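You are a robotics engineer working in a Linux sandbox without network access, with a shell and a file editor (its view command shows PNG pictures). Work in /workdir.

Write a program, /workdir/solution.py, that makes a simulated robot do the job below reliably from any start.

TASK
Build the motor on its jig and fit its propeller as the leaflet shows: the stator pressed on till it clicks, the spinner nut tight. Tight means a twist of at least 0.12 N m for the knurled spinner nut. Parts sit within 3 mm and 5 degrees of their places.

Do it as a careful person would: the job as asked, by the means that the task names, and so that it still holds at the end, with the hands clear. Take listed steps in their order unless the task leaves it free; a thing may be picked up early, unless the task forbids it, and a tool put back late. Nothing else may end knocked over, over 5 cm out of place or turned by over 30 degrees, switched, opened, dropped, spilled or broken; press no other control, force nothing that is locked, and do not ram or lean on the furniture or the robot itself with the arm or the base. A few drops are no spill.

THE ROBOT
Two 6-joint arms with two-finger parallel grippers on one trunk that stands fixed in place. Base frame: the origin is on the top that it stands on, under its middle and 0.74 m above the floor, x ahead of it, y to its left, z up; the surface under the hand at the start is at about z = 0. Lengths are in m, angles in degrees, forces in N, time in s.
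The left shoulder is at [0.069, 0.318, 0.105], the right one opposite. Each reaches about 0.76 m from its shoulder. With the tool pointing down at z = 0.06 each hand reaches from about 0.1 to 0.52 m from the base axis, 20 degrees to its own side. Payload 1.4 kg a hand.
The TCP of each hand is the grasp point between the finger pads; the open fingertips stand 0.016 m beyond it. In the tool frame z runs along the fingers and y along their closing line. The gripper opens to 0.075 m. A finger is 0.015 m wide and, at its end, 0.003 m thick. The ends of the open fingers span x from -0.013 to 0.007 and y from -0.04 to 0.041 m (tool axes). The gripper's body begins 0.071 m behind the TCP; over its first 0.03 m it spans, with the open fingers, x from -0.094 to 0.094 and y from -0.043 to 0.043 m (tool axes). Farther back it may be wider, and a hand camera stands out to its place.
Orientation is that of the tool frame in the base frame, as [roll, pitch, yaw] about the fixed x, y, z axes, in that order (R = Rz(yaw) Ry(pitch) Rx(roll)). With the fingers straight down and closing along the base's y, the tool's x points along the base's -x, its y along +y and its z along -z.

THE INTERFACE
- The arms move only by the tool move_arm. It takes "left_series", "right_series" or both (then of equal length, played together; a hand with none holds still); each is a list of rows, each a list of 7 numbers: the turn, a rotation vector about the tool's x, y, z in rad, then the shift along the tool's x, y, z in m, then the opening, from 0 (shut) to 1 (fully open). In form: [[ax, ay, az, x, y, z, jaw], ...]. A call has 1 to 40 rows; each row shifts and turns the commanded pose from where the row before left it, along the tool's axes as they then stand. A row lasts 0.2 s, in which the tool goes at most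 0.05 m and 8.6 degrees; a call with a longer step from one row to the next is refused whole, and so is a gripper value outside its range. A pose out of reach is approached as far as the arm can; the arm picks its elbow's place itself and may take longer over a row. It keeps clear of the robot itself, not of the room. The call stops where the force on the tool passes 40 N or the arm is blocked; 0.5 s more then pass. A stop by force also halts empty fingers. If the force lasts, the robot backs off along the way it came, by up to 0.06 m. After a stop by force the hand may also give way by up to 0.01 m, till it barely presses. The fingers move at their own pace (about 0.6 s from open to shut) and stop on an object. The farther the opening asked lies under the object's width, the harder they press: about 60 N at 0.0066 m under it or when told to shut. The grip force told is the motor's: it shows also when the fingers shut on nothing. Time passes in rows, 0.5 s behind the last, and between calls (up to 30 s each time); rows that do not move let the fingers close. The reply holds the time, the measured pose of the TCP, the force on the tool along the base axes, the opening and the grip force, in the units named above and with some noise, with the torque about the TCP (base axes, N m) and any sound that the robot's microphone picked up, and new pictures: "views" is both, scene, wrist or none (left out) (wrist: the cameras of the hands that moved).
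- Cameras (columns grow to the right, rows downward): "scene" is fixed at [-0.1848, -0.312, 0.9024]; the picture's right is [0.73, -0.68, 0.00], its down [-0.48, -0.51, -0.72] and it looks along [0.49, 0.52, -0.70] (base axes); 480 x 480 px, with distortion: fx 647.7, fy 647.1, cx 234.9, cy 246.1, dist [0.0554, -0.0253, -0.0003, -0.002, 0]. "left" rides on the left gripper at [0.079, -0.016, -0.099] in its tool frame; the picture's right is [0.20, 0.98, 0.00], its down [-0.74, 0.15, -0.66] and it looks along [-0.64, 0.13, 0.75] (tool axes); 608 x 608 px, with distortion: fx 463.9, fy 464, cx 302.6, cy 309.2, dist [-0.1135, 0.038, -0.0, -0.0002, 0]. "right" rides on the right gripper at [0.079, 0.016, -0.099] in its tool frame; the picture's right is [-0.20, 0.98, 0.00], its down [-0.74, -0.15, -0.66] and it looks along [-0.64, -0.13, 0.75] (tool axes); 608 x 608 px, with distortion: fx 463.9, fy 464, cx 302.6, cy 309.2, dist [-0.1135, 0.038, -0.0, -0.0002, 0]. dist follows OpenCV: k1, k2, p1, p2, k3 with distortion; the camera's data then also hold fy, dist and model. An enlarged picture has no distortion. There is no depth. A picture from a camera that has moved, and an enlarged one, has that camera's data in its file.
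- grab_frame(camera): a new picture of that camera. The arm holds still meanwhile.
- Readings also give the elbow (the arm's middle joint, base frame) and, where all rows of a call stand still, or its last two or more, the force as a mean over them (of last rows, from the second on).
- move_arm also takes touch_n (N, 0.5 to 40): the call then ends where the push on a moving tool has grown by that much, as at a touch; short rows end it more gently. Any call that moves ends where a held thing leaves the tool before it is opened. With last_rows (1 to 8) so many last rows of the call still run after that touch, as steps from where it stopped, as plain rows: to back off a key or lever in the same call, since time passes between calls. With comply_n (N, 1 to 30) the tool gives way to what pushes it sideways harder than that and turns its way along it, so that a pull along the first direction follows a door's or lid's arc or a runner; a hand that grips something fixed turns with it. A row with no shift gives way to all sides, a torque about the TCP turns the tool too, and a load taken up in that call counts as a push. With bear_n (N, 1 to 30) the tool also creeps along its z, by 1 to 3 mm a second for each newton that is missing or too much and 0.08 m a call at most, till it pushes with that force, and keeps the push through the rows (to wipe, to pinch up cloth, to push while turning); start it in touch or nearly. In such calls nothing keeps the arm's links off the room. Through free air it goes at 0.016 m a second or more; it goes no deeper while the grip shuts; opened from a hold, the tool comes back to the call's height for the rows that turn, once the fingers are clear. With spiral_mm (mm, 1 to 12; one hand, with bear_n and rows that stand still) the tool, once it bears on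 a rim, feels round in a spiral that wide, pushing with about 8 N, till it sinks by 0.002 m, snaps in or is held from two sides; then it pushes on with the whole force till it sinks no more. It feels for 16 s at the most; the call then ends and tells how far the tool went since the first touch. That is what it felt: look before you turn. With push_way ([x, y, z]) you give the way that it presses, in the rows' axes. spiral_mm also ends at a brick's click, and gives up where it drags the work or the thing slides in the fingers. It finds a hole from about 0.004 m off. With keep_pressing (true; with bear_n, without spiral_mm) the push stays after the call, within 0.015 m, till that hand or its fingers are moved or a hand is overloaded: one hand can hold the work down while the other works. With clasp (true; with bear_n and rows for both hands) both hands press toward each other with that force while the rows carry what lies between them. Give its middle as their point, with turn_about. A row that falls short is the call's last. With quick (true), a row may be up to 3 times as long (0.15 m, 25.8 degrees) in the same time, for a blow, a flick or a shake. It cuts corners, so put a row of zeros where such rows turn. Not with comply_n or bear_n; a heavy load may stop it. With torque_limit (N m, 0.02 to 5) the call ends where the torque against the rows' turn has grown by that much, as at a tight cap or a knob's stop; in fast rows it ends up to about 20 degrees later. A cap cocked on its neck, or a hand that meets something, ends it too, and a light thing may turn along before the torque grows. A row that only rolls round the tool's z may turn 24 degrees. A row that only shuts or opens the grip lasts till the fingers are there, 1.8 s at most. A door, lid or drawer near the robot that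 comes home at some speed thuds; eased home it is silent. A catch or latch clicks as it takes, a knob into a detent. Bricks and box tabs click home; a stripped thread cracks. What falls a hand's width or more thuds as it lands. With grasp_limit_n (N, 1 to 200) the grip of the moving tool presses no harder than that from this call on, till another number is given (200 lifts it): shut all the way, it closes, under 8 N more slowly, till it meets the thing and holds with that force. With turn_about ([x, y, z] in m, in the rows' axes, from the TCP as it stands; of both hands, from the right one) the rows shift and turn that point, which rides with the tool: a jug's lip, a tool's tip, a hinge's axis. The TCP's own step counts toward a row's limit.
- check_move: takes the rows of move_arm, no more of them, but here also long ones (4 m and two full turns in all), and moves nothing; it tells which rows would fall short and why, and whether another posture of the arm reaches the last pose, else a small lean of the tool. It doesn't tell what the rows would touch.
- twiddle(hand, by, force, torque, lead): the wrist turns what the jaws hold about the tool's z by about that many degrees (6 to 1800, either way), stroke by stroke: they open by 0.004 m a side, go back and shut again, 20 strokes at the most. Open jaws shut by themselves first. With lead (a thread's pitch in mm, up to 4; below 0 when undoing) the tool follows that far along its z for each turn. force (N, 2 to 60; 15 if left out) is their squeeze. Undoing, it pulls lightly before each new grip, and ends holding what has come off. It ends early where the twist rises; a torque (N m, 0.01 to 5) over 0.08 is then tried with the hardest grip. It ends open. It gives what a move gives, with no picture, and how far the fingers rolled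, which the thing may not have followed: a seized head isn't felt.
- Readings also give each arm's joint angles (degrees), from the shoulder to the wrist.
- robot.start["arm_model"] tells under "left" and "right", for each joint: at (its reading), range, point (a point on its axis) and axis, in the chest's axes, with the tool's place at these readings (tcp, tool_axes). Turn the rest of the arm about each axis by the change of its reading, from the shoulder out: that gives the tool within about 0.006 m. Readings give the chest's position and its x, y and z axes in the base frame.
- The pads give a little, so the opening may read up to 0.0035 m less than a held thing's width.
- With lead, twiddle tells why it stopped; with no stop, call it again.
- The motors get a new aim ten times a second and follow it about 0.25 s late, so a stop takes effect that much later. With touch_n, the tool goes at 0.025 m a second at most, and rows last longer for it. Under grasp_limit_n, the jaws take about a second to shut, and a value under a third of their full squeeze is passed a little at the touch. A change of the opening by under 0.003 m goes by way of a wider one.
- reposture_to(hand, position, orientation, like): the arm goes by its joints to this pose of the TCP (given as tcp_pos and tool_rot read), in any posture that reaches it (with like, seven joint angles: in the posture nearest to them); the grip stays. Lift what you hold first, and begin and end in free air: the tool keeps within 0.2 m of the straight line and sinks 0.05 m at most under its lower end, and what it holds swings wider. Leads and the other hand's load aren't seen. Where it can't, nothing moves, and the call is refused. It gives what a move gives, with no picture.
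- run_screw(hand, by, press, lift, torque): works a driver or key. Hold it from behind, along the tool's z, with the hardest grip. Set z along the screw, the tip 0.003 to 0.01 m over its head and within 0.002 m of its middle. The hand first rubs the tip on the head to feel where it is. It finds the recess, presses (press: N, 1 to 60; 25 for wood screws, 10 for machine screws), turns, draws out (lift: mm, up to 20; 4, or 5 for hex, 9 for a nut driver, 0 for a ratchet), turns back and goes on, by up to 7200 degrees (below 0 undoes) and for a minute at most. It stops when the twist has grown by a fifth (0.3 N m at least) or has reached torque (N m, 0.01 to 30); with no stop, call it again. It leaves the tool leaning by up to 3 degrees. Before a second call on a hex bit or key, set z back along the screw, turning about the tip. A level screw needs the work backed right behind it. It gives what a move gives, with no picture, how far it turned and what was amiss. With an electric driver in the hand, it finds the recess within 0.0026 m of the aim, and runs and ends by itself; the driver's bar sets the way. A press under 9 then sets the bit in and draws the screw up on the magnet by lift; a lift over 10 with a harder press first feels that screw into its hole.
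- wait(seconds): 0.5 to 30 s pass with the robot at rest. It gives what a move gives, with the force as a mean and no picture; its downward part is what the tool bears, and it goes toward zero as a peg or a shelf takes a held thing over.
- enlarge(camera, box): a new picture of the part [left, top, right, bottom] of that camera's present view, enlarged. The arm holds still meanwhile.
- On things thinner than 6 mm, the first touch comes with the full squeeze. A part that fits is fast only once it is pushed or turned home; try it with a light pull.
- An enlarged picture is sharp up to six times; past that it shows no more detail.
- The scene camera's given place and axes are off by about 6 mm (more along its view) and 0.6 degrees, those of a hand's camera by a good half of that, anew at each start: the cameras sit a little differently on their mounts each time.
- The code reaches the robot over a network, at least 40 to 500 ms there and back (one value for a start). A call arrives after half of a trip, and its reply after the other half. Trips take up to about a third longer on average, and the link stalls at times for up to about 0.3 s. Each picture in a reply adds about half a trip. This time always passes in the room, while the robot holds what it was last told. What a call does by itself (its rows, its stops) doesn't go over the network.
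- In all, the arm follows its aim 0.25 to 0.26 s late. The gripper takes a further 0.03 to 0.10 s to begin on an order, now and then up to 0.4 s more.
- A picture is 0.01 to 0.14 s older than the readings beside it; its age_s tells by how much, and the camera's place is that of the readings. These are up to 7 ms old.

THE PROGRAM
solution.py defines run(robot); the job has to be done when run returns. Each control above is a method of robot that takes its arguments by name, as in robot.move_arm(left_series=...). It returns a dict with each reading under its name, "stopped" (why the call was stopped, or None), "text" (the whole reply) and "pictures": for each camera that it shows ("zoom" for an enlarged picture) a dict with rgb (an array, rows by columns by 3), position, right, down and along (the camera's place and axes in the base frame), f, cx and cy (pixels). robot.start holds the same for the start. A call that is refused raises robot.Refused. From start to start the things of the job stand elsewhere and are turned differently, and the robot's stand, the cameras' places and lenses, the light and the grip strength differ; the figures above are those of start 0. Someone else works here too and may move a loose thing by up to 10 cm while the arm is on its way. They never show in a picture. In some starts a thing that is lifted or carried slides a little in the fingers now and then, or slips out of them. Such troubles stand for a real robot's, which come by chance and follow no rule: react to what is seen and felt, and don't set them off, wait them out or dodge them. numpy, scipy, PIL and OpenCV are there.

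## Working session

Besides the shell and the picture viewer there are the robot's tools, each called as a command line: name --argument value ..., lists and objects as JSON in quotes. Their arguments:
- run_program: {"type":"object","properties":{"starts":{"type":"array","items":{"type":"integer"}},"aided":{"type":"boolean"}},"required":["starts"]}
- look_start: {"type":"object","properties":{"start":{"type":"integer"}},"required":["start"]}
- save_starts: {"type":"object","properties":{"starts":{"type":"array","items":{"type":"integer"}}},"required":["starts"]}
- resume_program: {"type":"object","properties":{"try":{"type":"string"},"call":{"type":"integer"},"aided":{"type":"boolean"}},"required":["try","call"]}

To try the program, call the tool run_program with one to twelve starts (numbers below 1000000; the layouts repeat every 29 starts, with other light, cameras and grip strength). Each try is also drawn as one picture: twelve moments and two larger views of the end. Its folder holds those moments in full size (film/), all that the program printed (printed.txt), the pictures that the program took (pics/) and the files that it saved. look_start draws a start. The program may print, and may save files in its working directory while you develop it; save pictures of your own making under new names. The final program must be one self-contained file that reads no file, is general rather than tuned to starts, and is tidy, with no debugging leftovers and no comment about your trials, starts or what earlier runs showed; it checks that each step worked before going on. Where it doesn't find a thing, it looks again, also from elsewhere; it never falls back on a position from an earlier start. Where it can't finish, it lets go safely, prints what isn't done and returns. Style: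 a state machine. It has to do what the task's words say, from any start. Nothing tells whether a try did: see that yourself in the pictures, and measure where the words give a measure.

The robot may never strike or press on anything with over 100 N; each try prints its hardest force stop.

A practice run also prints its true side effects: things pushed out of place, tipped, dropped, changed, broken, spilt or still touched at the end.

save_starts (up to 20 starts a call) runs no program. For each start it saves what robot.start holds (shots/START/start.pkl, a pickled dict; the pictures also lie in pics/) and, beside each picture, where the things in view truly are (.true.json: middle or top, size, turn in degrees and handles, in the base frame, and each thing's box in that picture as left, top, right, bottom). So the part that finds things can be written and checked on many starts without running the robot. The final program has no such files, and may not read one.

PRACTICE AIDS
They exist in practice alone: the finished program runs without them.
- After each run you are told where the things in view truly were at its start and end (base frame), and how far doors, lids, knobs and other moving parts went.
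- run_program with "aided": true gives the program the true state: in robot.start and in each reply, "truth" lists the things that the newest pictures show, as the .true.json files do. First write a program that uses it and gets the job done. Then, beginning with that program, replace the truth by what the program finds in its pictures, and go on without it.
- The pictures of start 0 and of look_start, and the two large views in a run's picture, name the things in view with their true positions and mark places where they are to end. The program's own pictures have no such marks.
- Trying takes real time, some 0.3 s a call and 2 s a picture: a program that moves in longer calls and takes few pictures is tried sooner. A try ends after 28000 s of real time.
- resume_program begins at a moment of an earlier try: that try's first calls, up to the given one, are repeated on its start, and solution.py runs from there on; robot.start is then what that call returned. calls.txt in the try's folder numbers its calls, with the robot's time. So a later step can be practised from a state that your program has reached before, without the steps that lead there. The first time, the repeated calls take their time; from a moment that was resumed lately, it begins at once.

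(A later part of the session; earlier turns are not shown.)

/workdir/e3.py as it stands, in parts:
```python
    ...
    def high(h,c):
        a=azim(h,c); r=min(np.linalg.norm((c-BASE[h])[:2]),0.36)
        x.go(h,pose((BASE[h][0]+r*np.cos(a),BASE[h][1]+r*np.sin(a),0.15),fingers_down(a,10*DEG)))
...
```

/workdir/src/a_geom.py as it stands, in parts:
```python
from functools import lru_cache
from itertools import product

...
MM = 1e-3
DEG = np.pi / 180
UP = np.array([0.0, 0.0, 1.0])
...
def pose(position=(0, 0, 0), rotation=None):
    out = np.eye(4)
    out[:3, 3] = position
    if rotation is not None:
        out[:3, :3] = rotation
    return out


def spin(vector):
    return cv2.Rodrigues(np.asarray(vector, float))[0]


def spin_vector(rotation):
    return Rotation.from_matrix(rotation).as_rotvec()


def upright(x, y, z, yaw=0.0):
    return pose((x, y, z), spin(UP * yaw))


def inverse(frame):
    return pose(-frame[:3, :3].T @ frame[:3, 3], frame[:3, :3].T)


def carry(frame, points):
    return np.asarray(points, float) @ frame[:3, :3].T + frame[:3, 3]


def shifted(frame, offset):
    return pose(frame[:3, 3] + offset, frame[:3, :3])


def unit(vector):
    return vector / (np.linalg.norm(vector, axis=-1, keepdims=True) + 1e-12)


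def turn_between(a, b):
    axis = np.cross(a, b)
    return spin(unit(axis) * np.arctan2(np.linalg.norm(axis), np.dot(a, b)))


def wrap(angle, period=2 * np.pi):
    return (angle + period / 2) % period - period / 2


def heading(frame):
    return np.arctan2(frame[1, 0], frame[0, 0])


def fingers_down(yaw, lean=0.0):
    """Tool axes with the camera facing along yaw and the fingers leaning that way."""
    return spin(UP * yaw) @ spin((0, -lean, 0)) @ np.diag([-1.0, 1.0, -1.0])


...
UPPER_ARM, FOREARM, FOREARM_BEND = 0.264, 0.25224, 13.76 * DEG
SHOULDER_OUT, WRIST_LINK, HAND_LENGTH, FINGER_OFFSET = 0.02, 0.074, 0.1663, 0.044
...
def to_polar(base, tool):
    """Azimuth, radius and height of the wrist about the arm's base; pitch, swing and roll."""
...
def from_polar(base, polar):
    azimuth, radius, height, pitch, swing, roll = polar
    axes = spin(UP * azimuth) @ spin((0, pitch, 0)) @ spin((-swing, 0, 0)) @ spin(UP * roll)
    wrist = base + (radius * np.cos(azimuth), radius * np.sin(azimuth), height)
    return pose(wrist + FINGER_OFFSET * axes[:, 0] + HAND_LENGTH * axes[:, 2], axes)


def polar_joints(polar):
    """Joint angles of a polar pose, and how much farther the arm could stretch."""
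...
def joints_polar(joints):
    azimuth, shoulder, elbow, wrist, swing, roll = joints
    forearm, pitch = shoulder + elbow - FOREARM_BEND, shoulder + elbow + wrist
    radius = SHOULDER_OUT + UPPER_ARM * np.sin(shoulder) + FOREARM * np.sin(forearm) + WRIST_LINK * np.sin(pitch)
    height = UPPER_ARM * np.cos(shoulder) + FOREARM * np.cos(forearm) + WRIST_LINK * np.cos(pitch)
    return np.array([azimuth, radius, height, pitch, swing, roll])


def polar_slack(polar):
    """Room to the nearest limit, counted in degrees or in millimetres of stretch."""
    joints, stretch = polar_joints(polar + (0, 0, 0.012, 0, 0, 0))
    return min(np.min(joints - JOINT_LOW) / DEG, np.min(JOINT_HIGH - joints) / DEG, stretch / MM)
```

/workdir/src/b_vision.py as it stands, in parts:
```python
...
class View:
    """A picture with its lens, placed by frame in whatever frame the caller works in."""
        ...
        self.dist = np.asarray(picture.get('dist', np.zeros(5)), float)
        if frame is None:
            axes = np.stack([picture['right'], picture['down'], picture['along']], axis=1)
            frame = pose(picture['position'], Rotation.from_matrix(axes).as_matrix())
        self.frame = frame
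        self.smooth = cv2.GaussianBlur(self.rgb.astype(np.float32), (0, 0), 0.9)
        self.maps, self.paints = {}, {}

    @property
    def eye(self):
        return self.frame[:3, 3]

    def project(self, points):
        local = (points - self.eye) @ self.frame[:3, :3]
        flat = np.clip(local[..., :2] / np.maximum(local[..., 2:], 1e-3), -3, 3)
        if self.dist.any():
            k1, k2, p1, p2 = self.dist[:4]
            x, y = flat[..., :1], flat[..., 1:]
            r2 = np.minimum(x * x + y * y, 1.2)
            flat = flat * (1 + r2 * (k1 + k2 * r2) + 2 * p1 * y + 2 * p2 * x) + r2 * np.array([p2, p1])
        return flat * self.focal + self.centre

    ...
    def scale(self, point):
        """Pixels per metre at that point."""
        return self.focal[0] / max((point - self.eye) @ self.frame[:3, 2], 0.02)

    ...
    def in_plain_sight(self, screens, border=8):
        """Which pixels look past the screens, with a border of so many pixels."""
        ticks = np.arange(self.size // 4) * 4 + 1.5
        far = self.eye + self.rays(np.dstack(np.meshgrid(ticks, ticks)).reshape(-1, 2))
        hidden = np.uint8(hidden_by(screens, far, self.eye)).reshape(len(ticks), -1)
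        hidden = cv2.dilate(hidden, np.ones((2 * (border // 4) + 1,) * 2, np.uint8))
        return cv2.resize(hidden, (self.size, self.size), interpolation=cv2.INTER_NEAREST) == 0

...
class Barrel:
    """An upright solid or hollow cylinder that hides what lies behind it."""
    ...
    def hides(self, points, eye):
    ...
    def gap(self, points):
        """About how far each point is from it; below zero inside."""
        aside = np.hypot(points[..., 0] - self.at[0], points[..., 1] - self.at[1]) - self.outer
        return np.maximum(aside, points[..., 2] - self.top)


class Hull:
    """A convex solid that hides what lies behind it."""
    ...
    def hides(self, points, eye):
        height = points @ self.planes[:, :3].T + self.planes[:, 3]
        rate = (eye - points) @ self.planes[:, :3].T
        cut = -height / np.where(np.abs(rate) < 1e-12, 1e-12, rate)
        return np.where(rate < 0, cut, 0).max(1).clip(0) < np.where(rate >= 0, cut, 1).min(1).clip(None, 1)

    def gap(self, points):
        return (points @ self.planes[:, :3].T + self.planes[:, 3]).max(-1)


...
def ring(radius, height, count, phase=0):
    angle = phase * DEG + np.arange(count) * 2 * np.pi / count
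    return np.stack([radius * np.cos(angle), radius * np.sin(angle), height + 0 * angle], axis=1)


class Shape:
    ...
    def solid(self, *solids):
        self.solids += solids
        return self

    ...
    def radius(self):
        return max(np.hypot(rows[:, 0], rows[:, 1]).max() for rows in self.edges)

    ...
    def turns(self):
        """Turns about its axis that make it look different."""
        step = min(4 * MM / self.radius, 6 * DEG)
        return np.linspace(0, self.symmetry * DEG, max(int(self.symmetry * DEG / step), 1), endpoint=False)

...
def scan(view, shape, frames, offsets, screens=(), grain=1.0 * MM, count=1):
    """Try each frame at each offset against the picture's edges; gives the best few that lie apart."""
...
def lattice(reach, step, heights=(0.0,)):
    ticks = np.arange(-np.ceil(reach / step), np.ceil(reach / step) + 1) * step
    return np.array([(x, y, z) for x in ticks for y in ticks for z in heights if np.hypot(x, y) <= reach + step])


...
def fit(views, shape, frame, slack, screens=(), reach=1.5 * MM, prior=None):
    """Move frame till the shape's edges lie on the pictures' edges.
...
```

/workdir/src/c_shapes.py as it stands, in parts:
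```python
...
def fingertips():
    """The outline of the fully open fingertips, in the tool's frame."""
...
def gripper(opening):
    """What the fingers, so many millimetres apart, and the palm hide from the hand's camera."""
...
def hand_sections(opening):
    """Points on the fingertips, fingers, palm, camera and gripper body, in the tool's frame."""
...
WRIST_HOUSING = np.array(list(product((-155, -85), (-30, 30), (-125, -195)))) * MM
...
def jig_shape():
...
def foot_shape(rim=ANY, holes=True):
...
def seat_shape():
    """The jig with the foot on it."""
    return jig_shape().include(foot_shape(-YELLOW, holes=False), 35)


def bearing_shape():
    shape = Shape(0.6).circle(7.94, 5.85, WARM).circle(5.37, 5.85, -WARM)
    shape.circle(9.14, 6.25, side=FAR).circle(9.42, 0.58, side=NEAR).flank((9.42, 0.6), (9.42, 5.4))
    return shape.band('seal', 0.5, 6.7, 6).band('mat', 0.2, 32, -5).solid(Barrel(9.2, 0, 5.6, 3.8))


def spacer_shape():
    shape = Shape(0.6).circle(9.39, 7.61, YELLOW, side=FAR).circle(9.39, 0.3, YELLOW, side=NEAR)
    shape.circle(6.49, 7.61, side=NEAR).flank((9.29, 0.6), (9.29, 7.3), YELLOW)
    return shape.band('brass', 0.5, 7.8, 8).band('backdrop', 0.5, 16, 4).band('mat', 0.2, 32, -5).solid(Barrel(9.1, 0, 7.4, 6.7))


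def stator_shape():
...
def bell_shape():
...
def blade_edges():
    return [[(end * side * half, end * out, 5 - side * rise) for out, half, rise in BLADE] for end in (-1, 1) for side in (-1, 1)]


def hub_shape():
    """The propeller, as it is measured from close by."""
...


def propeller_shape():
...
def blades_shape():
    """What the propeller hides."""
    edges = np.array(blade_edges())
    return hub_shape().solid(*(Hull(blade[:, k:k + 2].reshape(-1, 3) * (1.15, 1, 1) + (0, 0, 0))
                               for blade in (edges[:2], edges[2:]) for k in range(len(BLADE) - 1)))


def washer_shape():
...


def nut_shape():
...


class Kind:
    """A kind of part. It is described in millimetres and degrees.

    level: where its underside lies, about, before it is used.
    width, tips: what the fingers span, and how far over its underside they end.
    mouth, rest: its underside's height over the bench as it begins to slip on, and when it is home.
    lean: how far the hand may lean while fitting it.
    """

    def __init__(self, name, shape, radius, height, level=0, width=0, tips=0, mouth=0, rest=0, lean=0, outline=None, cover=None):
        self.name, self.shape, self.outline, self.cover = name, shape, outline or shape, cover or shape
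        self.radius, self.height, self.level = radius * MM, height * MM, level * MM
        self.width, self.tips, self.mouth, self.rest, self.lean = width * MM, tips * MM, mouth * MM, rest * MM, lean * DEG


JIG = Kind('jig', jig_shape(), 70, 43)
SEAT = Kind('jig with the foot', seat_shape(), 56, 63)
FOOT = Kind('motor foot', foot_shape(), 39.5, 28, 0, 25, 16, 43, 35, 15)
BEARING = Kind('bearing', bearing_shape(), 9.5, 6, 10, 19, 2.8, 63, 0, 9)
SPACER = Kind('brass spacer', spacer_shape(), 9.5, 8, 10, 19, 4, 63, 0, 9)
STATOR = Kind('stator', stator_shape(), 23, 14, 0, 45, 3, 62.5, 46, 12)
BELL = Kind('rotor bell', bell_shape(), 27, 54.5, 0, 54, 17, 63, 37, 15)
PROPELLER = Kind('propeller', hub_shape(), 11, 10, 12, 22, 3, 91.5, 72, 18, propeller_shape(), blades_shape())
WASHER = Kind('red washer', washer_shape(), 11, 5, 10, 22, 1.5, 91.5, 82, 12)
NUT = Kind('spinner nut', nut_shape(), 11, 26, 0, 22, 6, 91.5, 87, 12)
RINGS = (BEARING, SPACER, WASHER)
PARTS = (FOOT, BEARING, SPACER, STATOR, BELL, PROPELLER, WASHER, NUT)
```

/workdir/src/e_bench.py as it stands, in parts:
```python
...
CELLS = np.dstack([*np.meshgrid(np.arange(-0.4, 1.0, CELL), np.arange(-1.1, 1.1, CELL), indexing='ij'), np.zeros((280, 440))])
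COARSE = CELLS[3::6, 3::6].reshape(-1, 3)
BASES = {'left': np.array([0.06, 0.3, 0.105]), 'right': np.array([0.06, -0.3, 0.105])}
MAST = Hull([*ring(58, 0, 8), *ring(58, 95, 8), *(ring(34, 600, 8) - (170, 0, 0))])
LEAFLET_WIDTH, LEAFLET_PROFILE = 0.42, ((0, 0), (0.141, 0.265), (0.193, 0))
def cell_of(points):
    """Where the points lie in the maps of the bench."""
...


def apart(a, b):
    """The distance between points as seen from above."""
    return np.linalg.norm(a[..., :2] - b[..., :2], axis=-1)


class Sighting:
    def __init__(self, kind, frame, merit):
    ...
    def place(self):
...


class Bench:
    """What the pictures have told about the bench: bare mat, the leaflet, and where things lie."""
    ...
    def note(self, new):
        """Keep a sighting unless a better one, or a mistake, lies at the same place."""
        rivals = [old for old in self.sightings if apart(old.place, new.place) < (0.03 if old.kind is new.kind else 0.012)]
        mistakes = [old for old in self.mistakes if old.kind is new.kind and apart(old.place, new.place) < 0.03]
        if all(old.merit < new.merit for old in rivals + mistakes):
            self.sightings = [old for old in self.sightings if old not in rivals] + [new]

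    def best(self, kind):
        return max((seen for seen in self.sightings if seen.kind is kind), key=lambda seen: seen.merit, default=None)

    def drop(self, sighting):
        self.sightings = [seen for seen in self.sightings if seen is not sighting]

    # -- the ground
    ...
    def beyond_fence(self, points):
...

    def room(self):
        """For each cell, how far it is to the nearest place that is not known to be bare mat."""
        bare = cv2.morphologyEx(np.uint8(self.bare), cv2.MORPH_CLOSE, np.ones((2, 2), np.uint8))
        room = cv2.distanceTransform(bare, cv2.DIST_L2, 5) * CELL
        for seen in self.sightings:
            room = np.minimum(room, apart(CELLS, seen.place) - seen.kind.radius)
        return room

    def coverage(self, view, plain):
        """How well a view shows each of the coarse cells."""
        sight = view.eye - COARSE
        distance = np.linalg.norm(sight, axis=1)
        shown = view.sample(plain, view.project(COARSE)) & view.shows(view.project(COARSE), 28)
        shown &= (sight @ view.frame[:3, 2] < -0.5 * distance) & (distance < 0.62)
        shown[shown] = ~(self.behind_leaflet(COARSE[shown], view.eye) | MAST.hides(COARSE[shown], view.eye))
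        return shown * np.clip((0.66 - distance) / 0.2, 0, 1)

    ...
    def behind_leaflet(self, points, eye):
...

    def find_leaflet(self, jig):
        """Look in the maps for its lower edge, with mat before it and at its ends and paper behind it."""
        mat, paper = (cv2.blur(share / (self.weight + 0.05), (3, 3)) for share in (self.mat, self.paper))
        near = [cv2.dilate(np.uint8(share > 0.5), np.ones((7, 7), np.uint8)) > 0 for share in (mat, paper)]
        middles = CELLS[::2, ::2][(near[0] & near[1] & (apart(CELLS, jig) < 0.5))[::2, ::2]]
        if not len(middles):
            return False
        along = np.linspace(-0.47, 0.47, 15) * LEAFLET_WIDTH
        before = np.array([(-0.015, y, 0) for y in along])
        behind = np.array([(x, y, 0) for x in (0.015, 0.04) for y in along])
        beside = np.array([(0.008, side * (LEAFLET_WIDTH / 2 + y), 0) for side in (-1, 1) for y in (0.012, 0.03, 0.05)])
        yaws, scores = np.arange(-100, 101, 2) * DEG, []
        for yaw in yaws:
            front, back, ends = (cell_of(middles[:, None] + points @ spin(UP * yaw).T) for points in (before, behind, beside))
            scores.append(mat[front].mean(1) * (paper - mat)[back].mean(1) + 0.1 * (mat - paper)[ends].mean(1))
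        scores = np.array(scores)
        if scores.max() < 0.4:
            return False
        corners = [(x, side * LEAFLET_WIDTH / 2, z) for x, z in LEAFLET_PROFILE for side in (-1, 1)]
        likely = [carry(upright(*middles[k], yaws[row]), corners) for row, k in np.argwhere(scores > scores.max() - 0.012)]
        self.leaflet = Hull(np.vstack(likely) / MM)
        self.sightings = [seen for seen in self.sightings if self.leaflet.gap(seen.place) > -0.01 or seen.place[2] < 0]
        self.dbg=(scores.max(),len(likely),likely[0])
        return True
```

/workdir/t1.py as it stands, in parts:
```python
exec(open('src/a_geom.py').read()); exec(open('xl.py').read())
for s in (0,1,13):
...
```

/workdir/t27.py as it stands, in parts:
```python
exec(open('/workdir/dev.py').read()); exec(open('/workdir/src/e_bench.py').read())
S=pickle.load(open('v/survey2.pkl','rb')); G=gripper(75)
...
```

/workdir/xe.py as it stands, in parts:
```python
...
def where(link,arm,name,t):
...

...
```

View /workdir/v/a.png

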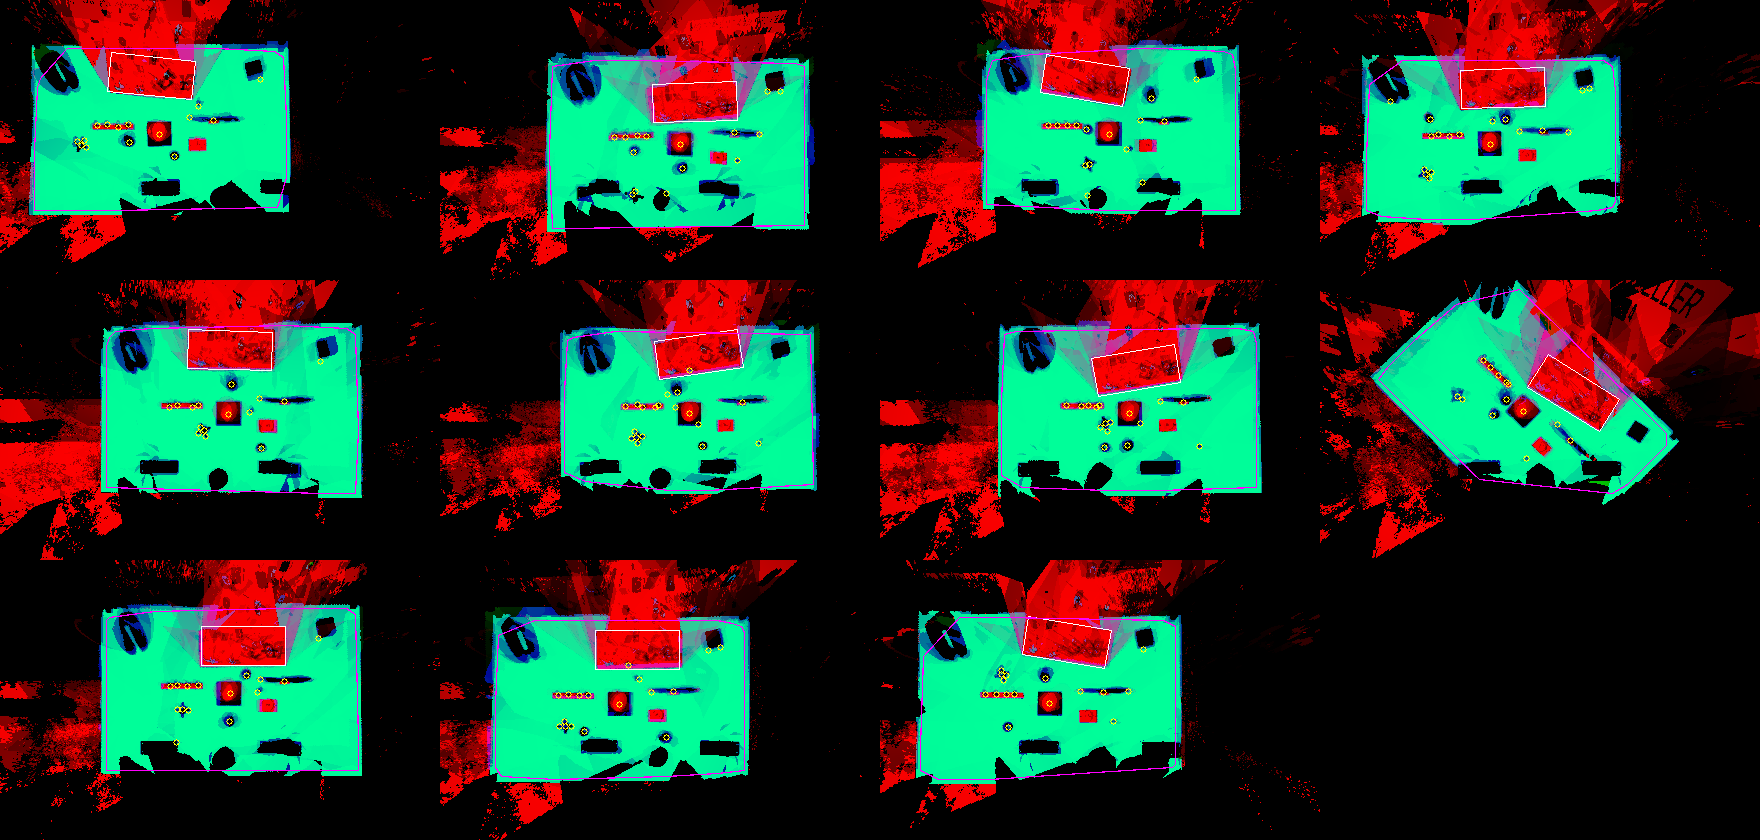

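```bash
cd /workdir && python3 - <<'E'
s=open('src/c_shapes.py').read()
i=s.index('class Kind:')
s=s[:i]+'''class Kind:
    """A kind of part. It is described in millimetres and degrees.

    level: about where its underside lies before it is used.
    width, tips: what the fingers span, and how far over its underside they end.
    mouth, catch: the height of its underside as it meets the motor, and how much lower it is surely on its way.
    lean: how far the hand may lean while fitting it.
    shape, outline, cover: how it looks from close by and from afar, and what it hides.
    """

    def __init__(self, name, shape, radius, height, level=0, width=0, tips=0, mouth=0, catch=0, lean=0,
                 clear=0.5, outline=None, cover=None):
        self.name, self.shape, self.outline, self.cover = name, shape, outline or shape, cover or shape
        self.radius, self.height, self.level = radius * MM, height * MM, level * MM
        self.width, self.tips, self.mouth, self.catch = width * MM, tips * MM, mouth * MM, catch * MM
        self.lean, self.clear = lean * DEG, clear
        self.skin = np.vstack([ring(radius, 0, 6), ring(radius, height, 6)]) * MM


JIG = Kind('jig', jig_shape(), 70, 43, clear=0.4)
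SEAT = Kind('jig with the foot', seat_shape(), 56, 63, clear=0.3)
FOOT = Kind('motor foot', foot_shape(), 39.5, 28, width=25, tips=16, mouth=43, catch=3, lean=15)
BEARING = Kind('bearing', bearing_shape(), 9.5, 6, level=10, width=19, tips=2.8, mouth=63, catch=1, lean=9)
SPACER = Kind('brass spacer', spacer_shape(), 9.5, 8, level=10, width=19, tips=4, mouth=63, catch=1.3, lean=9)
STATOR = Kind('stator', stator_shape(), 23, 14, width=45, tips=3, mouth=62.5, catch=1.5, lean=12)
BELL = Kind('rotor bell', bell_shape(), 27, 54.5, width=54, tips=17, mouth=63, catch=8, lean=15, clear=0.42)
PROPELLER = Kind('propeller', hub_shape(), 11, 10, level=12, width=22, tips=3, mouth=91.5, catch=3, lean=18,
                 outline=propeller_shape(), cover=blades_shape())
WASHER = Kind('red washer', washer_shape(), 11, 5, level=10, width=22, tips=1.5, mouth=91.5, catch=3, lean=12)
NUT = Kind('spinner nut', nut_shape(), 11, 26, width=22, tips=6, mouth=91.5, lean=12)
PROPELLER.skin = np.vstack([PROPELLER.skin, np.reshape(blade_edges(), (-1, 3)) * MM])
RINGS = (BEARING, SPACER, WASHER)

# The leaflet's steps, each with the height of the part's underside when it is home.
STEPS = ((FOOT, 0.035), (BEARING, 0.043), (SPACER, 0.049), (BEARING, 0.057), (STATOR, 0.046),
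         (BELL, 0.037), (PROPELLER, 0.072), (WASHER, 0.082), (NUT, 0.087))
'''
s=s.replace(" * (1.15, 1, 1) + (0, 0, 0))"," * (1.15, 1, 1))")
open('src/c_shapes.py','w').write(s)

s=open('src/e_bench.py').read()
s=s.replace("BASES = {'left': np.array([0.06, 0.3, 0.105]), 'right': np.array([0.06, -0.3, 0.105])}\n","")
s=s.replace('''def apart(a, b):
    """The distance between points as seen from above."""
    return np.linalg.norm(a[..., :2] - b[..., :2], axis=-1)


''','')
s=s.replace('''        return self.frame[:3, 3]

''','''        return self.frame[:3, 3]

    @property
    def rank(self):
        """A small thing seen within a large one is likely a bit of it."""
        return self.merit + 2 * self.kind.outline.radius

    def overlaps(self, other):
        return apart(self.place, other.place) < (0.03 if self.kind is other.kind else max(self.kind.radius, other.kind.radius))

''',1)
i=s.index("        rivals = [old"); j=s.index("    def best(")
s=s[:i]+'''        rivals = [old for old in self.sightings if old.overlaps(new)]
        mistakes = [old for old in self.mistakes if old.kind is new.kind and old.overlaps(new)]
        if all(old.rank < new.rank for old in rivals + mistakes):
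            self.sightings = [old for old in self.sightings if old not in rivals] + [new]

'''+s[j:]
s=s.replace('''    def drop(self, sighting):
        self.sightings = [seen for seen in self.sightings if seen is not sighting]
''','''    def forget(self, place, radius):
        self.sightings = [seen for seen in self.sightings if apart(seen.place, place) > radius]

    def search_anew(self, place):
        self.searched[apart(COARSE, place) < 0.25] = 0
''')
s=s.replace("        self.dbg=(scores.max(),len(likely),likely[0])\n","")
s=s.replace(" > -0.01 or seen.place[2] < 0]"," > 0]").replace("self.leaflet.gap(seen.place)","self.leaflet.gap(seen.place + UP * 0.02)")
s=s.replace('''            room = np.minimum(room, apart(CELLS, seen.place) - seen.kind.radius)
''','''            if seen.merit > 0.35:
                room = np.minimum(room, apart(CELLS, seen.place) - seen.kind.radius)
''')
s=s.replace('''    def coverage(self''','''    def strip_way(self, place):
        """The direction of the strip that a ring lies on, if it does."""
        cells = CELLS[(self.paper > 0.4 * self.weight) & (apart(CELLS, place) < 0.055)]
        if len(cells) < 35 or np.sum(apart(cells, place) < 0.02) < 5:
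            return None
        way = np.linalg.eigh(np.cov(cells[:, :2].T))[1][:, 1]
        return np.arctan2(way[1], way[0])

    def coverage(self''')
open('src/e_bench.py','w').write(s)

s=open('src/a_geom.py').read()
s=s.replace('''def fingers_down(''','''def tilt_of(frame):
    return np.arccos(np.clip(frame[2, 2], -1, 1))


def apart(a, b):
    """The distance between points as seen from above."""
    return np.linalg.norm(a[..., :2] - b[..., :2], axis=-1)


def level_way(angle):
    return np.array([np.cos(angle), np.sin(angle), 0.0])


def swung(frame, centre, turn):
    """The frame, turned about a point by a rotation vector."""
    return pose(centre, spin(turn)) @ shifted(frame, -centre)


def distance_to_line(points, start, end):
    along = np.clip((points - start) @ (end - start) / ((end - start) @ (end - start)), 0, 1)
    return np.linalg.norm(points - start - along[:, None] * (end - start), axis=1)


def fingers_down(''')
s=s.replace("from functools import lru_cache\n","from enum import Enum, auto\nfrom functools import lru_cache\n")
open('src/a_geom.py','w').write(s)
s=open('src/b_vision.py').read()
s=s.replace("    @property\n    def radius(self):","    @cached_property\n    def radius(self):").replace("    @property\n    def turns(self):","    @cached_property\n    def turns(self):")
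open('src/b_vision.py','w').write(s)
s=open('src/a_geom.py').read()
s=s.replace("import lru_cache","import cached_property, lru_cache")
open('src/a_geom.py','w').write(s)
E
cat > src/d_arm.py <<'E'


# ---------------------------------------------------------------- the arms

FULL_OPENING = 0.075
FINGERTIP = 15.8 * MM
SAG = 0.01
OCTAHEDRON = np.vstack([np.eye(3), -np.eye(3)])


class Trouble(Exception):
    """A step did not work out."""


def tipped(point, axes):
    """The tool's pose with those axes and the fingertips at the point."""
    return pose(point - axes[:, 2] * FINGERTIP, axes)


def holding(hold, point, yaw, axis=UP):
    """The tool's pose, facing along yaw, that stands a part held at hold on the point."""
    axes = fingers_down(yaw)
    axes = turn_between(axes @ hold[:3, 2], axis) @ axes
    return pose(point - axes @ hold[:3, 3], axes)


def facing(tool):
    return np.arctan2(tool[1, 1], tool[0, 1]) - np.pi / 2


class Link:
    """The robot, with its newest readings and the sounds that it has heard."""

    def __init__(self, robot):
        self.robot, self.state, self.heard = robot, dict(robot.start), set()

    def call(self, control, **arguments):
        try:
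            reply = getattr(self.robot, control)(**arguments)
        except self.robot.Refused as refusal:
            raise Trouble(f'{control} was refused: {refusal}') from refusal
        self.state.update(reply)
        self.heard.update(sound for sound in ('snap', 'crack') if sound in reply.get('text', ''))
        return reply


class Arm:
    """One arm with its camera.

    tool is the measured pose, corrected for the joints' offsets. aim is where the tool would be
    if nothing were in its way: the joints are soft, so it presses with about 1 N for each
    millimetre that the aim lies beyond what it touches.
    """

    def __init__(self, link, side):
        self.link, self.side, self.outward = link, side, 1 if side == 'left' else -1
        self.base = np.array([0.06, 0.3 * self.outward, 0.105])
        self.opening = min(self.reading('grip_width'), FULL_OPENING)
        self.offsets = np.zeros(6)
        self.lens = View(link.call('grab_frame', camera=side)['pictures'][side])
        self.mount = inverse(self.read_pose()) @ self.lens.frame
        self.aim, self.parked = self.tool, False
        self.held, self.hold = None, None

    def reading(self, name):
        return self.link.state[f'{self.side}_{name}']

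    def read_pose(self):
        return pose(self.reading('tcp_pos'), Rotation.from_euler('xyz', self.reading('tool_rot'), degrees=True).as_matrix())

    def corrected(self, read):
        return from_polar(self.base, to_polar(self.base, read) + self.offsets)

    def polar(self, tool):
        """The polar pose that the motors read when the tool is there."""
        return to_polar(self.base, tool) - self.offsets

    @property
    def tool(self):
        return self.corrected(self.read_pose())

    def azimuth(self, point):
        return np.arctan2(point[1] - self.base[1], point[0] - self.base[0])

    def slack(self, tool):
        return polar_slack(self.polar(tool))

    def raised(self, azimuth, lean=32 * DEG, roll=0.0):
        """A pose with the upper arm nearly upright and the hand high and close in."""
        joints = (azimuth, -10 * DEG, 108 * DEG - lean, 82 * DEG, 0.0, roll)
        return from_polar(self.base, joints_polar(joints) + self.offsets)

    def grips(self, kind):
        return abs(self.reading('grip_width') - kind.width + 1.5 * MM) < 3.5 * MM

    # -- the room that it takes

    def hand(self, tool):
        """Groups of points on the hand and on what it holds."""
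        opening = self.held.width if self.held else self.opening
        groups = [carry(tool, points) for points in hand_sections(round(opening / MM))]
        return groups + [carry(tool @ self.hold, self.held.skin)] if self.held else groups

    def lowest(self, tool):
        return np.vstack(self.hand(tool))[:, 2].min()

    def limbs(self, tool):
        """The shoulder, the elbow, and groups of points on the wrist and the forearm."""
        polar = to_polar(self.base, tool)
        out, lift, pitch = level_way(polar[0]), polar_joints(polar)[0][1], polar[3]
        shoulder = self.base + SHOULDER_OUT * out
        elbow = shoulder + UPPER_ARM * (np.sin(lift) * out + np.cos(lift) * UP)
        wrist = self.base + (polar[1] - WRIST_LINK * np.sin(pitch)) * out + (polar[2] - WRIST_LINK * np.cos(pitch)) * UP
        housing = carry(from_polar(self.base, polar * (1, 1, 1, 1, 1, 0)), WRIST_HOUSING)
        return shoulder, elbow, [housing, (np.linspace(elbow, wrist, 4)[:, None] + 0.035 * OCTAHEDRON).reshape(-1, 3)]

    def solids(self, tool):
        shoulder, elbow, groups = self.limbs(tool)
        upper = (np.array([shoulder - UP * 0.1, shoulder, elbow])[:, None] + 0.05 * OCTAHEDRON).reshape(-1, 3)
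        return [Hull(points / MM) for points in self.hand(tool) + groups + [upper]]

    # -- moving

    def play(self, rows, **options):
        """Gives whether the torque limit ended the move; any other stop is trouble."""
        rows = [[*map(float, row), float(self.opening / FULL_OPENING)] for row in rows]
        for first in range(0, len(rows), 40):
            stopped = self.link.call('move_arm', **{f'{self.side}_series': rows[first:first + 40]}, **options)['stopped']
            if stopped:
                self.aim = shifted(self.tool, -UP * SAG)
                if 'torque_limit' in options and 'torque' in stopped:
                    return True
                raise Trouble(f'the {self.side} arm was stopped: {stopped}')
        return False

    def way(self, start, goal, stride):
        """Poses that lead from start to goal, sweeping about the arm's base, a row's step apart."""
        ends = to_polar(self.base, start), to_polar(self.base, goal)
        trial = [from_polar(self.base, polar) for polar in np.linspace(*ends, 7)]
        steps = [inverse(a) @ b for a, b in zip(trial, trial[1:])]
        count = 6 * max(max(np.linalg.norm(step[:3, 3]) / stride, np.linalg.norm(spin_vector(step[:3, :3])) / (7.5 * DEG))
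                        for step in steps)
        return [from_polar(self.base, polar) for polar in np.linspace(*ends, int(count) + 2)[1:]]

    def follow(self, *legs, **options):
        """Lead the aim through legs of (goal, stride)."""
        poses = [self.aim]
        for goal, stride in legs:
            poses += self.way(poses[-1], goal, stride)
        read = [from_polar(self.base, self.polar(there)) for there in poses]
        steps = [inverse(a) @ b for a, b in zip(read, read[1:])]
        self.aim, self.parked = poses[-1], False
        return self.play([[*spin_vector(step[:3, :3]), *step[:3, 3]] for step in steps], **options)

    def move(self, *goals, stride=0.035):
        """Go through the goals in free air, making up for where the tool has come to rest."""
        self.aim = self.tool
        self.follow(*((goal, stride) for goal in goals))

    def settle(self, goal, stride=0.035):
        self.move(goal, stride=stride)
        self.move(goal, stride=stride)

    def push(self, *shifts, stride=0.0017):
        self.follow(*((shifted(self.aim, shift), stride) for shift in np.cumsum(shifts, axis=0)))

    def relax(self):
        self.follow((self.tool, 0.005))

    def tap(self, shift, lift, drop, twist=0.0):
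        """Rise, shift and come down, always from the same side so that the joints' friction repeats."""
        aside = 0.004 * level_way(self.azimuth(self.aim[:3, 3]) + np.pi / 2)
        top = shifted(swung(self.aim, self.aim[:3, 3], UP * twist), shift * (1, 1, 0) + UP * lift)
        self.follow((shifted(self.aim, 0.7 * lift * UP), 0.01), (shifted(top, aside), 0.01), (shifted(top, aside), 0.01),
                    (top, 0.002), (shifted(top, -drop * UP), 0.0017))

    def lower_to(self, point, tolerance):
        """Work the tool down onto the point against the joints' friction."""
        for _ in range(8):
            miss = point - self.tool[:3, 3]
            aside = np.hypot(miss[0], miss[1]) > 0.002
            if not aside and abs(miss[2]) < tolerance:
                break
            if aside or miss[2] > 0:
                self.tap(miss, 0.009, 0.0085 - miss[2])
            else:
                self.push(UP * miss[2] * (0.7 if miss[2] < -0.002 else 1.0), stride=0.002)

    def set_jaws(self, opening):
        self.opening = float(np.clip(opening, 0, FULL_OPENING))
        self.play([np.zeros(6)])

    # -- looking

    def screens(self):
        return [(gripper(round(self.reading('grip_width') / MM)), self.tool)]

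    def look(self):
        return View(self.link.call('grab_frame', camera=self.side)['pictures'][self.side], self.tool @ self.mount)

    def look_at(self, point, radius):
        """An enlarged picture that takes in a ball of that radius about the point."""
        self.lens.frame, size = self.tool @ self.mount, self.lens.size
        half = np.clip(radius * self.lens.scale(point), size / 11, size / 2)
        middle = np.clip(self.lens.project(point), half, size - half)
        box = [int(edge) for edge in (*(middle - half), *(middle + half))]
        return View(self.link.call('enlarge', camera=self.side, box=box)['pictures']['zoom'], self.lens.frame)

    def calibrate_camera(self):
        """Find where the camera sits on the hand from its view of the open fingertips."""
        self.set_jaws(FULL_OPENING)
        tips = [carry(self.tool, (-0.003, side * FULL_OPENING / 2, 0.008)) for side in (-1, 1)]
        views = [self.look_at(tip, 0.017) for tip in tips]
        for view in views:
            view.frame = self.mount
        shape, depths = fingertips(), np.arange(-14, 15) * 0.7 * MM
        found = scan(views[0], shape, [pose()], lattice(0.011, 0.5 * MM, depths), grain=0.4 * MM)[0]
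        ray = unit(carry(found, (0, -FULL_OPENING / 2, 0.014)) - self.mount[:3, 3])
        found = scan(views[1], shape, [found], np.outer(np.arange(-80, 81) * 0.25 * MM, ray), grain=0.4 * MM)[0]
        found, support, _ = fit(views, shape, found, (0.005,) * 3 + (0.002,) * 3, reach=0.8 * MM, prior=pose())
        if support > 0.5:
            self.mount = inverse(found) @ self.mount
        return support > 0.5


def calibrate_arms(arms, looks, jig):
    """Set the arms' offsets so that all looks of (arm, read pose, jig in the tool's frame) agree on one level jig."""
    usual = np.array([1.5 * DEG, 5 * MM, 5 * MM, 3 * DEG, 2.5 * DEG, 3 * DEG])

    def misses(values):
        for arm, offsets in zip(arms, values[3:].reshape(-1, 6)):
            arm.offsets = offsets * usual
        out = [values[3:]]
        for arm, read, seen in looks:
            frame, far = arm.corrected(read) @ seen, (np.linalg.norm(seen[:3, 3] - arm.mount[:3, 3]) / 0.25) ** 2
            out += [(frame[:3, 3] - (*values[:2], 0)) / (1.2 * MM * far), frame[:2, 2] / (0.25 * DEG * far),
                    [wrap(heading(frame) - values[2], np.pi / 2) / (0.4 * DEG * far)]]
        return np.concatenate(out)

    start = np.concatenate([jig[:2, 3], [heading(jig)], *(arm.offsets / usual for arm in arms)])
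    best = least_squares(misses, start, loss='soft_l1', f_scale=2.0).x
    misses(best)
    return upright(*best[:2], 0, best[2])
E
cat > src/f_plan.py <<'E'


# ---------------------------------------------------------------- choosing poses and routes

CRUISE = 0.075
REACH_MARGIN = 3


def cheapest(options, what):
    """The best of some (cost, ...) options, without its cost."""
    cost, *best = min(options, key=lambda option: option[0], default=(np.inf,))
    if not np.isfinite(cost):
        raise Trouble(f'there is no {what}')
    return best[0] if len(best) == 1 else best


class Planner:
    """Poses and routes that are within reach and keep clear of what is known."""

    def __init__(self, arms):
        self.arms, self.bench = arms, Bench()
        self.jig, self.motor = None, []
        self.visited = []

    def other(self, arm):
        return self.arms[1 - self.arms.index(arm)]

    def obstacles(self, arm, spare=None):
        """Pairs of a solid and the distance to keep from it; what stands at spare is left out."""
        found = [(MAST, 0.03)] + [(solid, 0.025) for solid in self.other(arm).solids(self.other(arm).tool)]
        if self.bench.leaflet:
            found.append((self.bench.leaflet, 0.035))
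        things = [(seen.kind, seen.frame) for seen in self.bench.sightings if seen.merit > 0.35]
        if self.jig is not None:
            found.append((Hull(carry(self.jig, np.array(list(product((-60, 60), (-60, 60), (-9, 8)))) * MM) / MM), 0.006))
            found.append((Barrel(42, 0, 41, at=self.jig[:2, 3] / MM), 0.006))
            things += [(kind, self.jig @ frame) for kind, frame in self.motor]
        for kind, frame in things:
            if kind is not JIG and (spare is None or apart(frame[:3, 3], spare) > 0.015):
                found.append((Hull(carry(frame, kind.skin) / MM), 0.012))
        return found

    def crowding(self, arm, tool, obstacles):
        """Zero in the clear, about one at a touch, and more beyond."""
        hand = np.vstack(arm.hand(tool))
        shoulder, elbow, groups = arm.limbs(tool)
        points = np.vstack([hand, *groups])
        gaps = [solid.gap(points).min() / margin for solid, margin in obstacles]
        gaps.append((distance_to_line(hand, arm.base - UP * 0.1, arm.base).min() - 0.045) / 0.02)
        gaps.append((distance_to_line(hand, shoulder, elbow).min() - 0.035) / 0.02)
        gaps.append((0.07 - self.bench.beyond_fence(points).max()) / 0.04)
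        return float(np.sum(np.maximum(1 - np.array(gaps), 0) ** 2))

    # -- routes

    def aloft(self, arm, tool, height, inward=0.0):
        """The nearest pose over the tool's with all of the hand and its load that high."""
        out = level_way(arm.azimuth(tool[:3, 3]))
        for pull, lean in product(inward + np.arange(0, 0.3, 0.025), np.arange(0, 41, 4) * DEG):
            there = shifted(swung(tool, tool[:3, 3], np.cross(out, UP) * lean), -out * pull)
            there = shifted(there, UP * max(height - arm.lowest(there), 0))
            if arm.slack(there) > REACH_MARGIN:
                return there
        return arm.raised(arm.polar(tool)[0], roll=np.clip(arm.polar(tool)[5], -1.9, 1.9))

    def route(self, arm, goal):
        """Poses to pass through on the way to the goal."""
        start, obstacles = arm.tool, self.obstacles(arm)
        routes = [[], [arm.raised(arm.polar(end)[0], roll=arm.polar(end)[5]) for end in (start, goal)]]
        for height, inward in product(CRUISE + np.array([0.005, 0.04, 0.08]), (0.0, 0.07, 0.14)):
            over = [self.aloft(arm, end, height) for end in (start, goal)]
            drawn = [self.aloft(arm, end, height, inward) for end in (start, goal) if inward]
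            routes.append([over[0], *drawn, over[1]])
        options = []
        for stops in routes:
            ends = [start, *stops, goal]
            poses = [there for a, b in zip(ends, ends[1:]) for there in arm.way(a, b, 0.03)]
            cost = 0.02 * len(poses)
            for there in poses:
                away = min(apart(there[:3, 3], end[:3, 3]) for end in (start, goal))
                low = min(CRUISE - arm.lowest(there), 2 * (away - 0.01))
                cost += self.crowding(arm, there, obstacles) + (max(low, 0) / 0.015) ** 2 + max(1 - arm.slack(there), 0) / 2
                if options and cost > min(option[0] for option in options):
                    break
            options.append((cost, stops))
        return cheapest(options, 'route')

    def travel(self, arm, goal):
        stride = 0.025 if arm.held else 0.035
        stops = self.route(arm, goal)
        if stops:
            arm.move(*(stop for stop in stops for _ in range(2)), stride=stride)
        arm.settle(goal, stride)

    def park(self, arm):
        if not arm.parked:
            obstacles = self.obstacles(arm)
            options = [(self.crowding(arm, arm.raised(turn * DEG * arm.outward), obstacles) + abs(turn - 20) / 400,
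                        arm.raised(turn * DEG * arm.outward)) for turn in range(-40, 41, 10)]
            self.travel(arm, cheapest(options, 'place to park'))
            arm.parked = True

    # -- places to look from

    def next_view(self, focus, radius):
        """The arm and the raised pose that show most of what is not yet searched about the focus."""
        reach = np.min([apart(COARSE, arm.base) for arm in self.arms], axis=0)
        need = (1 - self.bench.searched) * (0.15 + np.exp(-(apart(COARSE, focus) / radius) ** 2))
        need *= (reach > 0.06) & ((reach < 0.54) | (apart(COARSE, focus) < radius / 2)) & (COARSE[:, 0] > -0.12)
        need *= np.where(self.bench.beyond_fence(COARSE) < 0.1, 1.0, 0.3)
        options = []
        for arm in self.arms:
            obstacles, now = self.obstacles(arm), arm.polar(arm.tool)
            arm.lens.frame = arm.mount
            plain = arm.lens.in_plain_sight([(gripper(round(FULL_OPENING / MM)), pose())], 32)
            for choice in product(range(-120, 121, 15), (32, 20, 5) if self.bench.leaflet else (32,), (-112, 0, 112)):
                tool = arm.raised(*np.array(choice) * DEG)
                if (arm, choice) not in self.visited and self.crowding(arm, tool, obstacles) < 0.1:
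                    arm.lens.frame = tool @ arm.mount
                    effort = 1 + 0.12 * abs(choice[0] * DEG - now[0]) + 0.06 * abs(choice[2] * DEG - now[5]) + 0.2 * arm.parked
                    options.append((-need @ self.bench.coverage(arm.lens, plain) / effort, arm, choice, tool))
        arm, choice, tool = cheapest(options, 'place left to look from')
        self.visited.append((arm, choice))
        return arm, tool

    def viewpoint(self, arm, point, distance, turn=0.0):
        """A pose, with the hand turned about that far, whose camera has the point in the clear part of its picture."""
        azimuth, obstacles, options = arm.azimuth(point), self.obstacles(arm), []
        inside = arm.mount[:3, 3] * (1, 0, 1) + distance * np.array([-np.sin(24 * DEG), 0, np.cos(24 * DEG)])
        for yaw, lean in product(np.arange(-100, 101, 20) * DEG, np.arange(-20, 70, 5) * DEG):
            axes = spin(np.cross(level_way(azimuth), UP) * lean) @ fingers_down(azimuth + yaw)
            tool = pose(point - axes @ inside, axes)
            if arm.slack(tool) > REACH_MARGIN:
                eye = carry(tool, arm.mount[:3, 3])
                hidden = self.bench.behind_leaflet(point[None], eye)[0] or MAST.hides(point[None], eye)[0]
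                cost = 10 * self.crowding(arm, tool, obstacles) + 5 * hidden + max(0.06 - arm.lowest(tool), 0) / 0.005
                options.append((cost + 1.5 * abs(yaw - turn) + abs(lean) + np.arccos(unit(eye - point)[2]) ** 2, tool))
        return cheapest(options, 'place to look from')

    # -- places to take hold and to let go

    def fitting(self, arm, kind, hold, obstacles):
        """The cost and the yaw of the best pose from which a part held like that can be fitted."""
        azimuth, options = arm.azimuth(self.jig[:3, 3]), [(np.inf, 0.0)]
        point = carry(self.jig, (0, 0, kind.mouth + 0.014))
        yaws = azimuth + np.arange(-100, 101, 10) * DEG
        if kind is FOOT:
            square = azimuth + wrap(heading(self.jig) - heading(holding(hold, point, azimuth) @ hold), np.pi / 2)
            yaws = square + np.array([-1, 0, 1]) * np.pi / 2
        for yaw in yaws:
            tool = holding(hold, point, yaw)
            if arm.slack(tool) > REACH_MARGIN:
                turn = abs(yaw - azimuth - (50 * DEG if kind is NUT else 0))
                options.append((3 * self.crowding(arm, tool, obstacles) + 0.15 * turn + 1 / arm.slack(tool), yaw))
        return min(options)

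    def grasp(self, arm, kind, frame, to_fit):
        """The cost and the tool's axes of the best grasp; to_fit asks that it also serves at the jig."""
        point = carry(frame, (0, 0, kind.tips))
        azimuth, obstacles = arm.azimuth(point), self.obstacles(arm, spare=point)
        along = heading(frame) + np.pi / 2 if kind is PROPELLER else self.bench.strip_way(point) if kind in RINGS else None
        yaws = np.arange(-110, 111, 10) * DEG + (azimuth if along is None else 0)
        if along is not None:
            yaws = along + np.add.outer((0, np.pi), np.array([-15, -8, 0, 8, 15]) * DEG).ravel()
        options, opening = [(np.inf, None)], arm.opening
        arm.opening = min(kind.width + 0.02, FULL_OPENING)
        for lean in np.arange(-30, 37, 3) * DEG:
            extra = 0.0
            if to_fit:
                hold = inverse(tipped(UP * kind.tips, fingers_down(0, lean)))
                extra = self.fitting(arm, BELL if kind is FOOT else kind, hold, [])[0] if abs(lean) <= kind.lean + 1e-6 else np.inf
                if kind is NUT and np.isfinite(extra):
                    extra += 1 - np.ptp(self.stroke(arm, lean, [])) / np.pi
            for yaw in yaws if np.isfinite(extra) else ():
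                tool = tipped(point, fingers_down(yaw, lean))
                slack = min(arm.slack(tool), arm.slack(shifted(tool, UP * 0.022)))
                if slack > REACH_MARGIN:
                    cluttered = 1 - self.bench.bare[cell_of(arm.hand(tool)[0])].mean()
                    askew = 0.1 * abs(wrap(yaw - azimuth)) if along is None else abs(wrap(yaw - along, np.pi))
                    cost = 3 * self.crowding(arm, tool, obstacles) + 0.5 * cluttered + askew + 2 * abs(lean) + 1 / slack
                    options.append((cost + extra, tool[:3, :3]))
        arm.opening = opening
        return min(options, key=lambda option: option[0])

    def resting_place(self, arm, builder):
        """A pose that stands the held part on bare mat where the builder can take it well."""
        room, obstacles, options = self.bench.room(), self.obstacles(arm), []
        places = CELLS[::4, ::4].reshape(-1, 3)
        places = places[(np.abs(apart(places, builder.base) - 0.3) < 0.1) & (np.abs(apart(places, arm.base) - 0.33) < 0.16)]
        costs = 30 * np.maximum(arm.held.radius + 0.05 - room[cell_of(places)], 0) + 2 * np.abs(apart(places, builder.base) - 0.3)
        costs += 0.7 * apart(places, arm.tool[:3, 3])
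        for index, turn in product(np.argsort(costs)[:120], np.arange(-100, 101, 20) * DEG):
            tool = holding(arm.hold, places[index], arm.azimuth(places[index]) + turn)
            tool = shifted(tool, -UP * arm.lowest(tool))
            if min(arm.slack(tool), arm.slack(shifted(tool, UP * 0.025))) > REACH_MARGIN:
                tight = np.maximum(0.02 - room[cell_of(carry(tool @ arm.hold, arm.held.skin))], 0).max() / 0.01
                options.append((costs[index] + tight + 3 * self.crowding(arm, tool, obstacles) + 0.1 * abs(turn), tool))
        return cheapest(options, 'room to set the part down')

    # -- turning the nut

    def on_nut(self, yaw, lean):
        return tipped(carry(self.jig, (0, 0, NUT.mouth + NUT.tips)), fingers_down(yaw, lean))

    def stroke(self, arm, lean, obstacles):
        """The first and the last yaw of the longest clockwise turn that the hand can make on the nut."""
        best, first = (0.0, 0.0), None
        for yaw in arm.azimuth(self.jig[:3, 3]) + np.arange(105, -106, -7) * DEG:
            tool = self.on_nut(yaw, lean)
            if arm.slack(tool) > REACH_MARGIN and self.crowding(arm, tool, obstacles) < 0.25:
                first = yaw if first is None else first
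                best = max(best, (first, yaw), key=np.ptp)
            else:
                first = None
        return best

    def best_stroke(self, arm):
        """The lean, the first and the last yaw for turning the nut."""
        obstacles = self.obstacles(arm, spare=self.jig[:3, 3])
        strokes = [(lean, *self.stroke(arm, lean, obstacles)) for lean in np.arange(0, 16, 3) * DEG]
        return cheapest([(last - first + 3 * lean, lean, first, last) for lean, first, last in strokes
                         if first - last > 40 * DEG], 'room to turn the nut')

    def bracing(self, holder, builder):
        """The level way along which, and the axes with which, shut fingertips can press on the bell's side."""
        middle, options = carry(self.jig, (0, 0, 0.054)), []
        obstacles = self.obstacles(holder, spare=middle)
        lean, first, last = self.best_stroke(builder)
        turning = [[(solid, 0.025) for solid in builder.solids(self.on_nut(yaw, lean))] for yaw in np.linspace(first, last, 7)]
        for turn, dip, roll in product(range(-60, 61, 15), range(20, 51, 5), (-100, -80, 80, 100)):
            way = level_way(holder.azimuth(middle) + turn * DEG)
            axes = spin(UP * (holder.azimuth(middle) + turn * DEG)) @ spin((0, (90 + dip) * DEG, 0)) @ spin(UP * roll * DEG)
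            tools = [tipped(middle - way * (BELL.radius + away), axes) for away in (0.0, 0.04)]
            if min(holder.slack(tool) for tool in tools) > REACH_MARGIN:
                in_the_way = np.mean([min(self.crowding(holder, tools[0], solids), 1) for solids in turning])
                low = max(0.045 - np.vstack(holder.hand(tools[0])[1:])[:, 2].min(), 0) / 0.01
                cost = 3 * sum(self.crowding(holder, tool, obstacles) for tool in tools) + 4 * in_the_way + low ** 2
                options.append((cost + abs(turn) / 100 + dip / 60, way, axes))
        return cheapest(options, 'way to hold the bell')
E
cat > t28.py <<'E'
import glob,time
for f in sorted(glob.glob('/workdir/src/[a-f]_*.py')): exec(open(f).read())
np.set_printoptions(precision=2,suppress=True)
class Fake(Arm):
    def __init__(s,side):
        s.side=side; s.outward=1 if side=='left' else -1; s.base=np.array([.06,.3*s.outward,.105]); s.opening=.075; s.offsets=np.zeros(6); s.held=None; s.mount=pose((.079,0,-.099)); s.T=s.raised(0); s.parked=True
    @property
    def tool(s): return s.T
for x,y in ((.328,.3),(.278,-.1),(.328,-.05),(.278,.25),(.328,.1),(.328,-.15),(.228,.2),(.328,0),(.228,0),(.228,.3),(.378,0)):
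    A=[Fake('left'),Fake('right')]; P=Planner(A); P.jig=upright(x,y,0); P.bench.beyond_fence=lambda p:np.zeros(len(p))-1
    P.bench.leaflet=Hull(carry(upright(x+.11,y,0),[(a,s*.21,z) for a,z in LEAFLET_PROFILE for s in(-1,1)])/MM)
    b,h=A if y>=0 else A[::-1]; h.opening=0; b.opening=.034; t=time.time()
    lean,f,l=P.best_stroke(b); az=b.azimuth(P.jig[:3,3])
    way,axes=P.bracing(h,b); h.T=tipped(np.array([x,y,.054])-way*.027,axes)
    try: l2,f2,e2=P.best_stroke(b)
    except Trouble: l2=f2=e2=0
    print((x,y),'free',np.degrees([lean,f-az,l-az]),'brace joints',np.degrees(polar_joints(h.polar(h.T))[0]).round(),'dip',np.degrees(np.arcsin(-axes[2,2])).round(),'turn',np.degrees(wrap(np.arctan2(way[1],way[0])-h.azimuth(P.jig[:3,3]))).round(),'braced',np.degrees([l2,f2-az,e2-az]),round(time.time()-t,1))
E
python3 t28.py
```

```text
(0.328, 0.3) free [   0.  105. -105.] brace joints [ 61.  41. 100. -31.   5.  78.] dip 20.0 turn 0.0 braced [   0.  105. -105.] 0.6
(0.278, -0.1) free [   0.  105. -105.] brace joints [-38.  20. 133. -32. -49. -55.] dip 20.0 turn -30.0 braced [   3.  105. -105.] 0.6
(0.328, -0.05) free [   0.  105. -105.] brace joints [-76.  15. 133. -20.  47.  50.] dip 25.0 turn 30.0 braced [   0.  105. -105.] 0.6
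(0.278, 0.25) free [   0.  105. -105.] brace joints [ 75.  31. 119. -40.  -6. -78.] dip 20.0 turn 0.0 braced [   0.  105. -105.] 0.7
(0.328, 0.1) free [   0.  105. -105.] brace joints [ 73.  18. 140. -44. -30. -68.] dip 20.0 turn -15.0 braced [   0.  105. -105.] 0.7
(0.328, -0.15) free [   0.  105. -105.] brace joints [-52.  20. 137. -47.  -7. -77.] dip 20.0 turn 0.0 braced [   0.  105. -105.] 0.8
(0.228, 0.2) free [   0.  105. -105.] brace joints [ 64.  21. 136. -47.   7.  77.] dip 20.0 turn 0.0 braced [   0.  105. -105.] 0.8
(0.328, 0) free [  6.  98. -98.] brace joints [ 75.   9. 141. -19. -49. -47.] dip 25.0 turn -30.0 braced [  6.  98. -98.] 0.5
(0.228, 0) free [   0.  105. -105.] brace joints [ 29.  -4. 147.  -3.  50.  37.] dip 30.0 turn 30.0 braced [   6.  105. -105.] 0.5
(0.228, 0.3) free [   0.  105. -105.] brace joints [ 80.  36. 110. -36.  -5. -78.] dip 20.0 turn 0.0 braced [   0.  105. -105.] 0.7
(0.378, 0) free [ 15.  70. -70.] brace joints [ 19.  14. 134. -20.  47.  50.] dip 25.0 turn 30.0 braced [ 15.  70. -70.] 0.5
```

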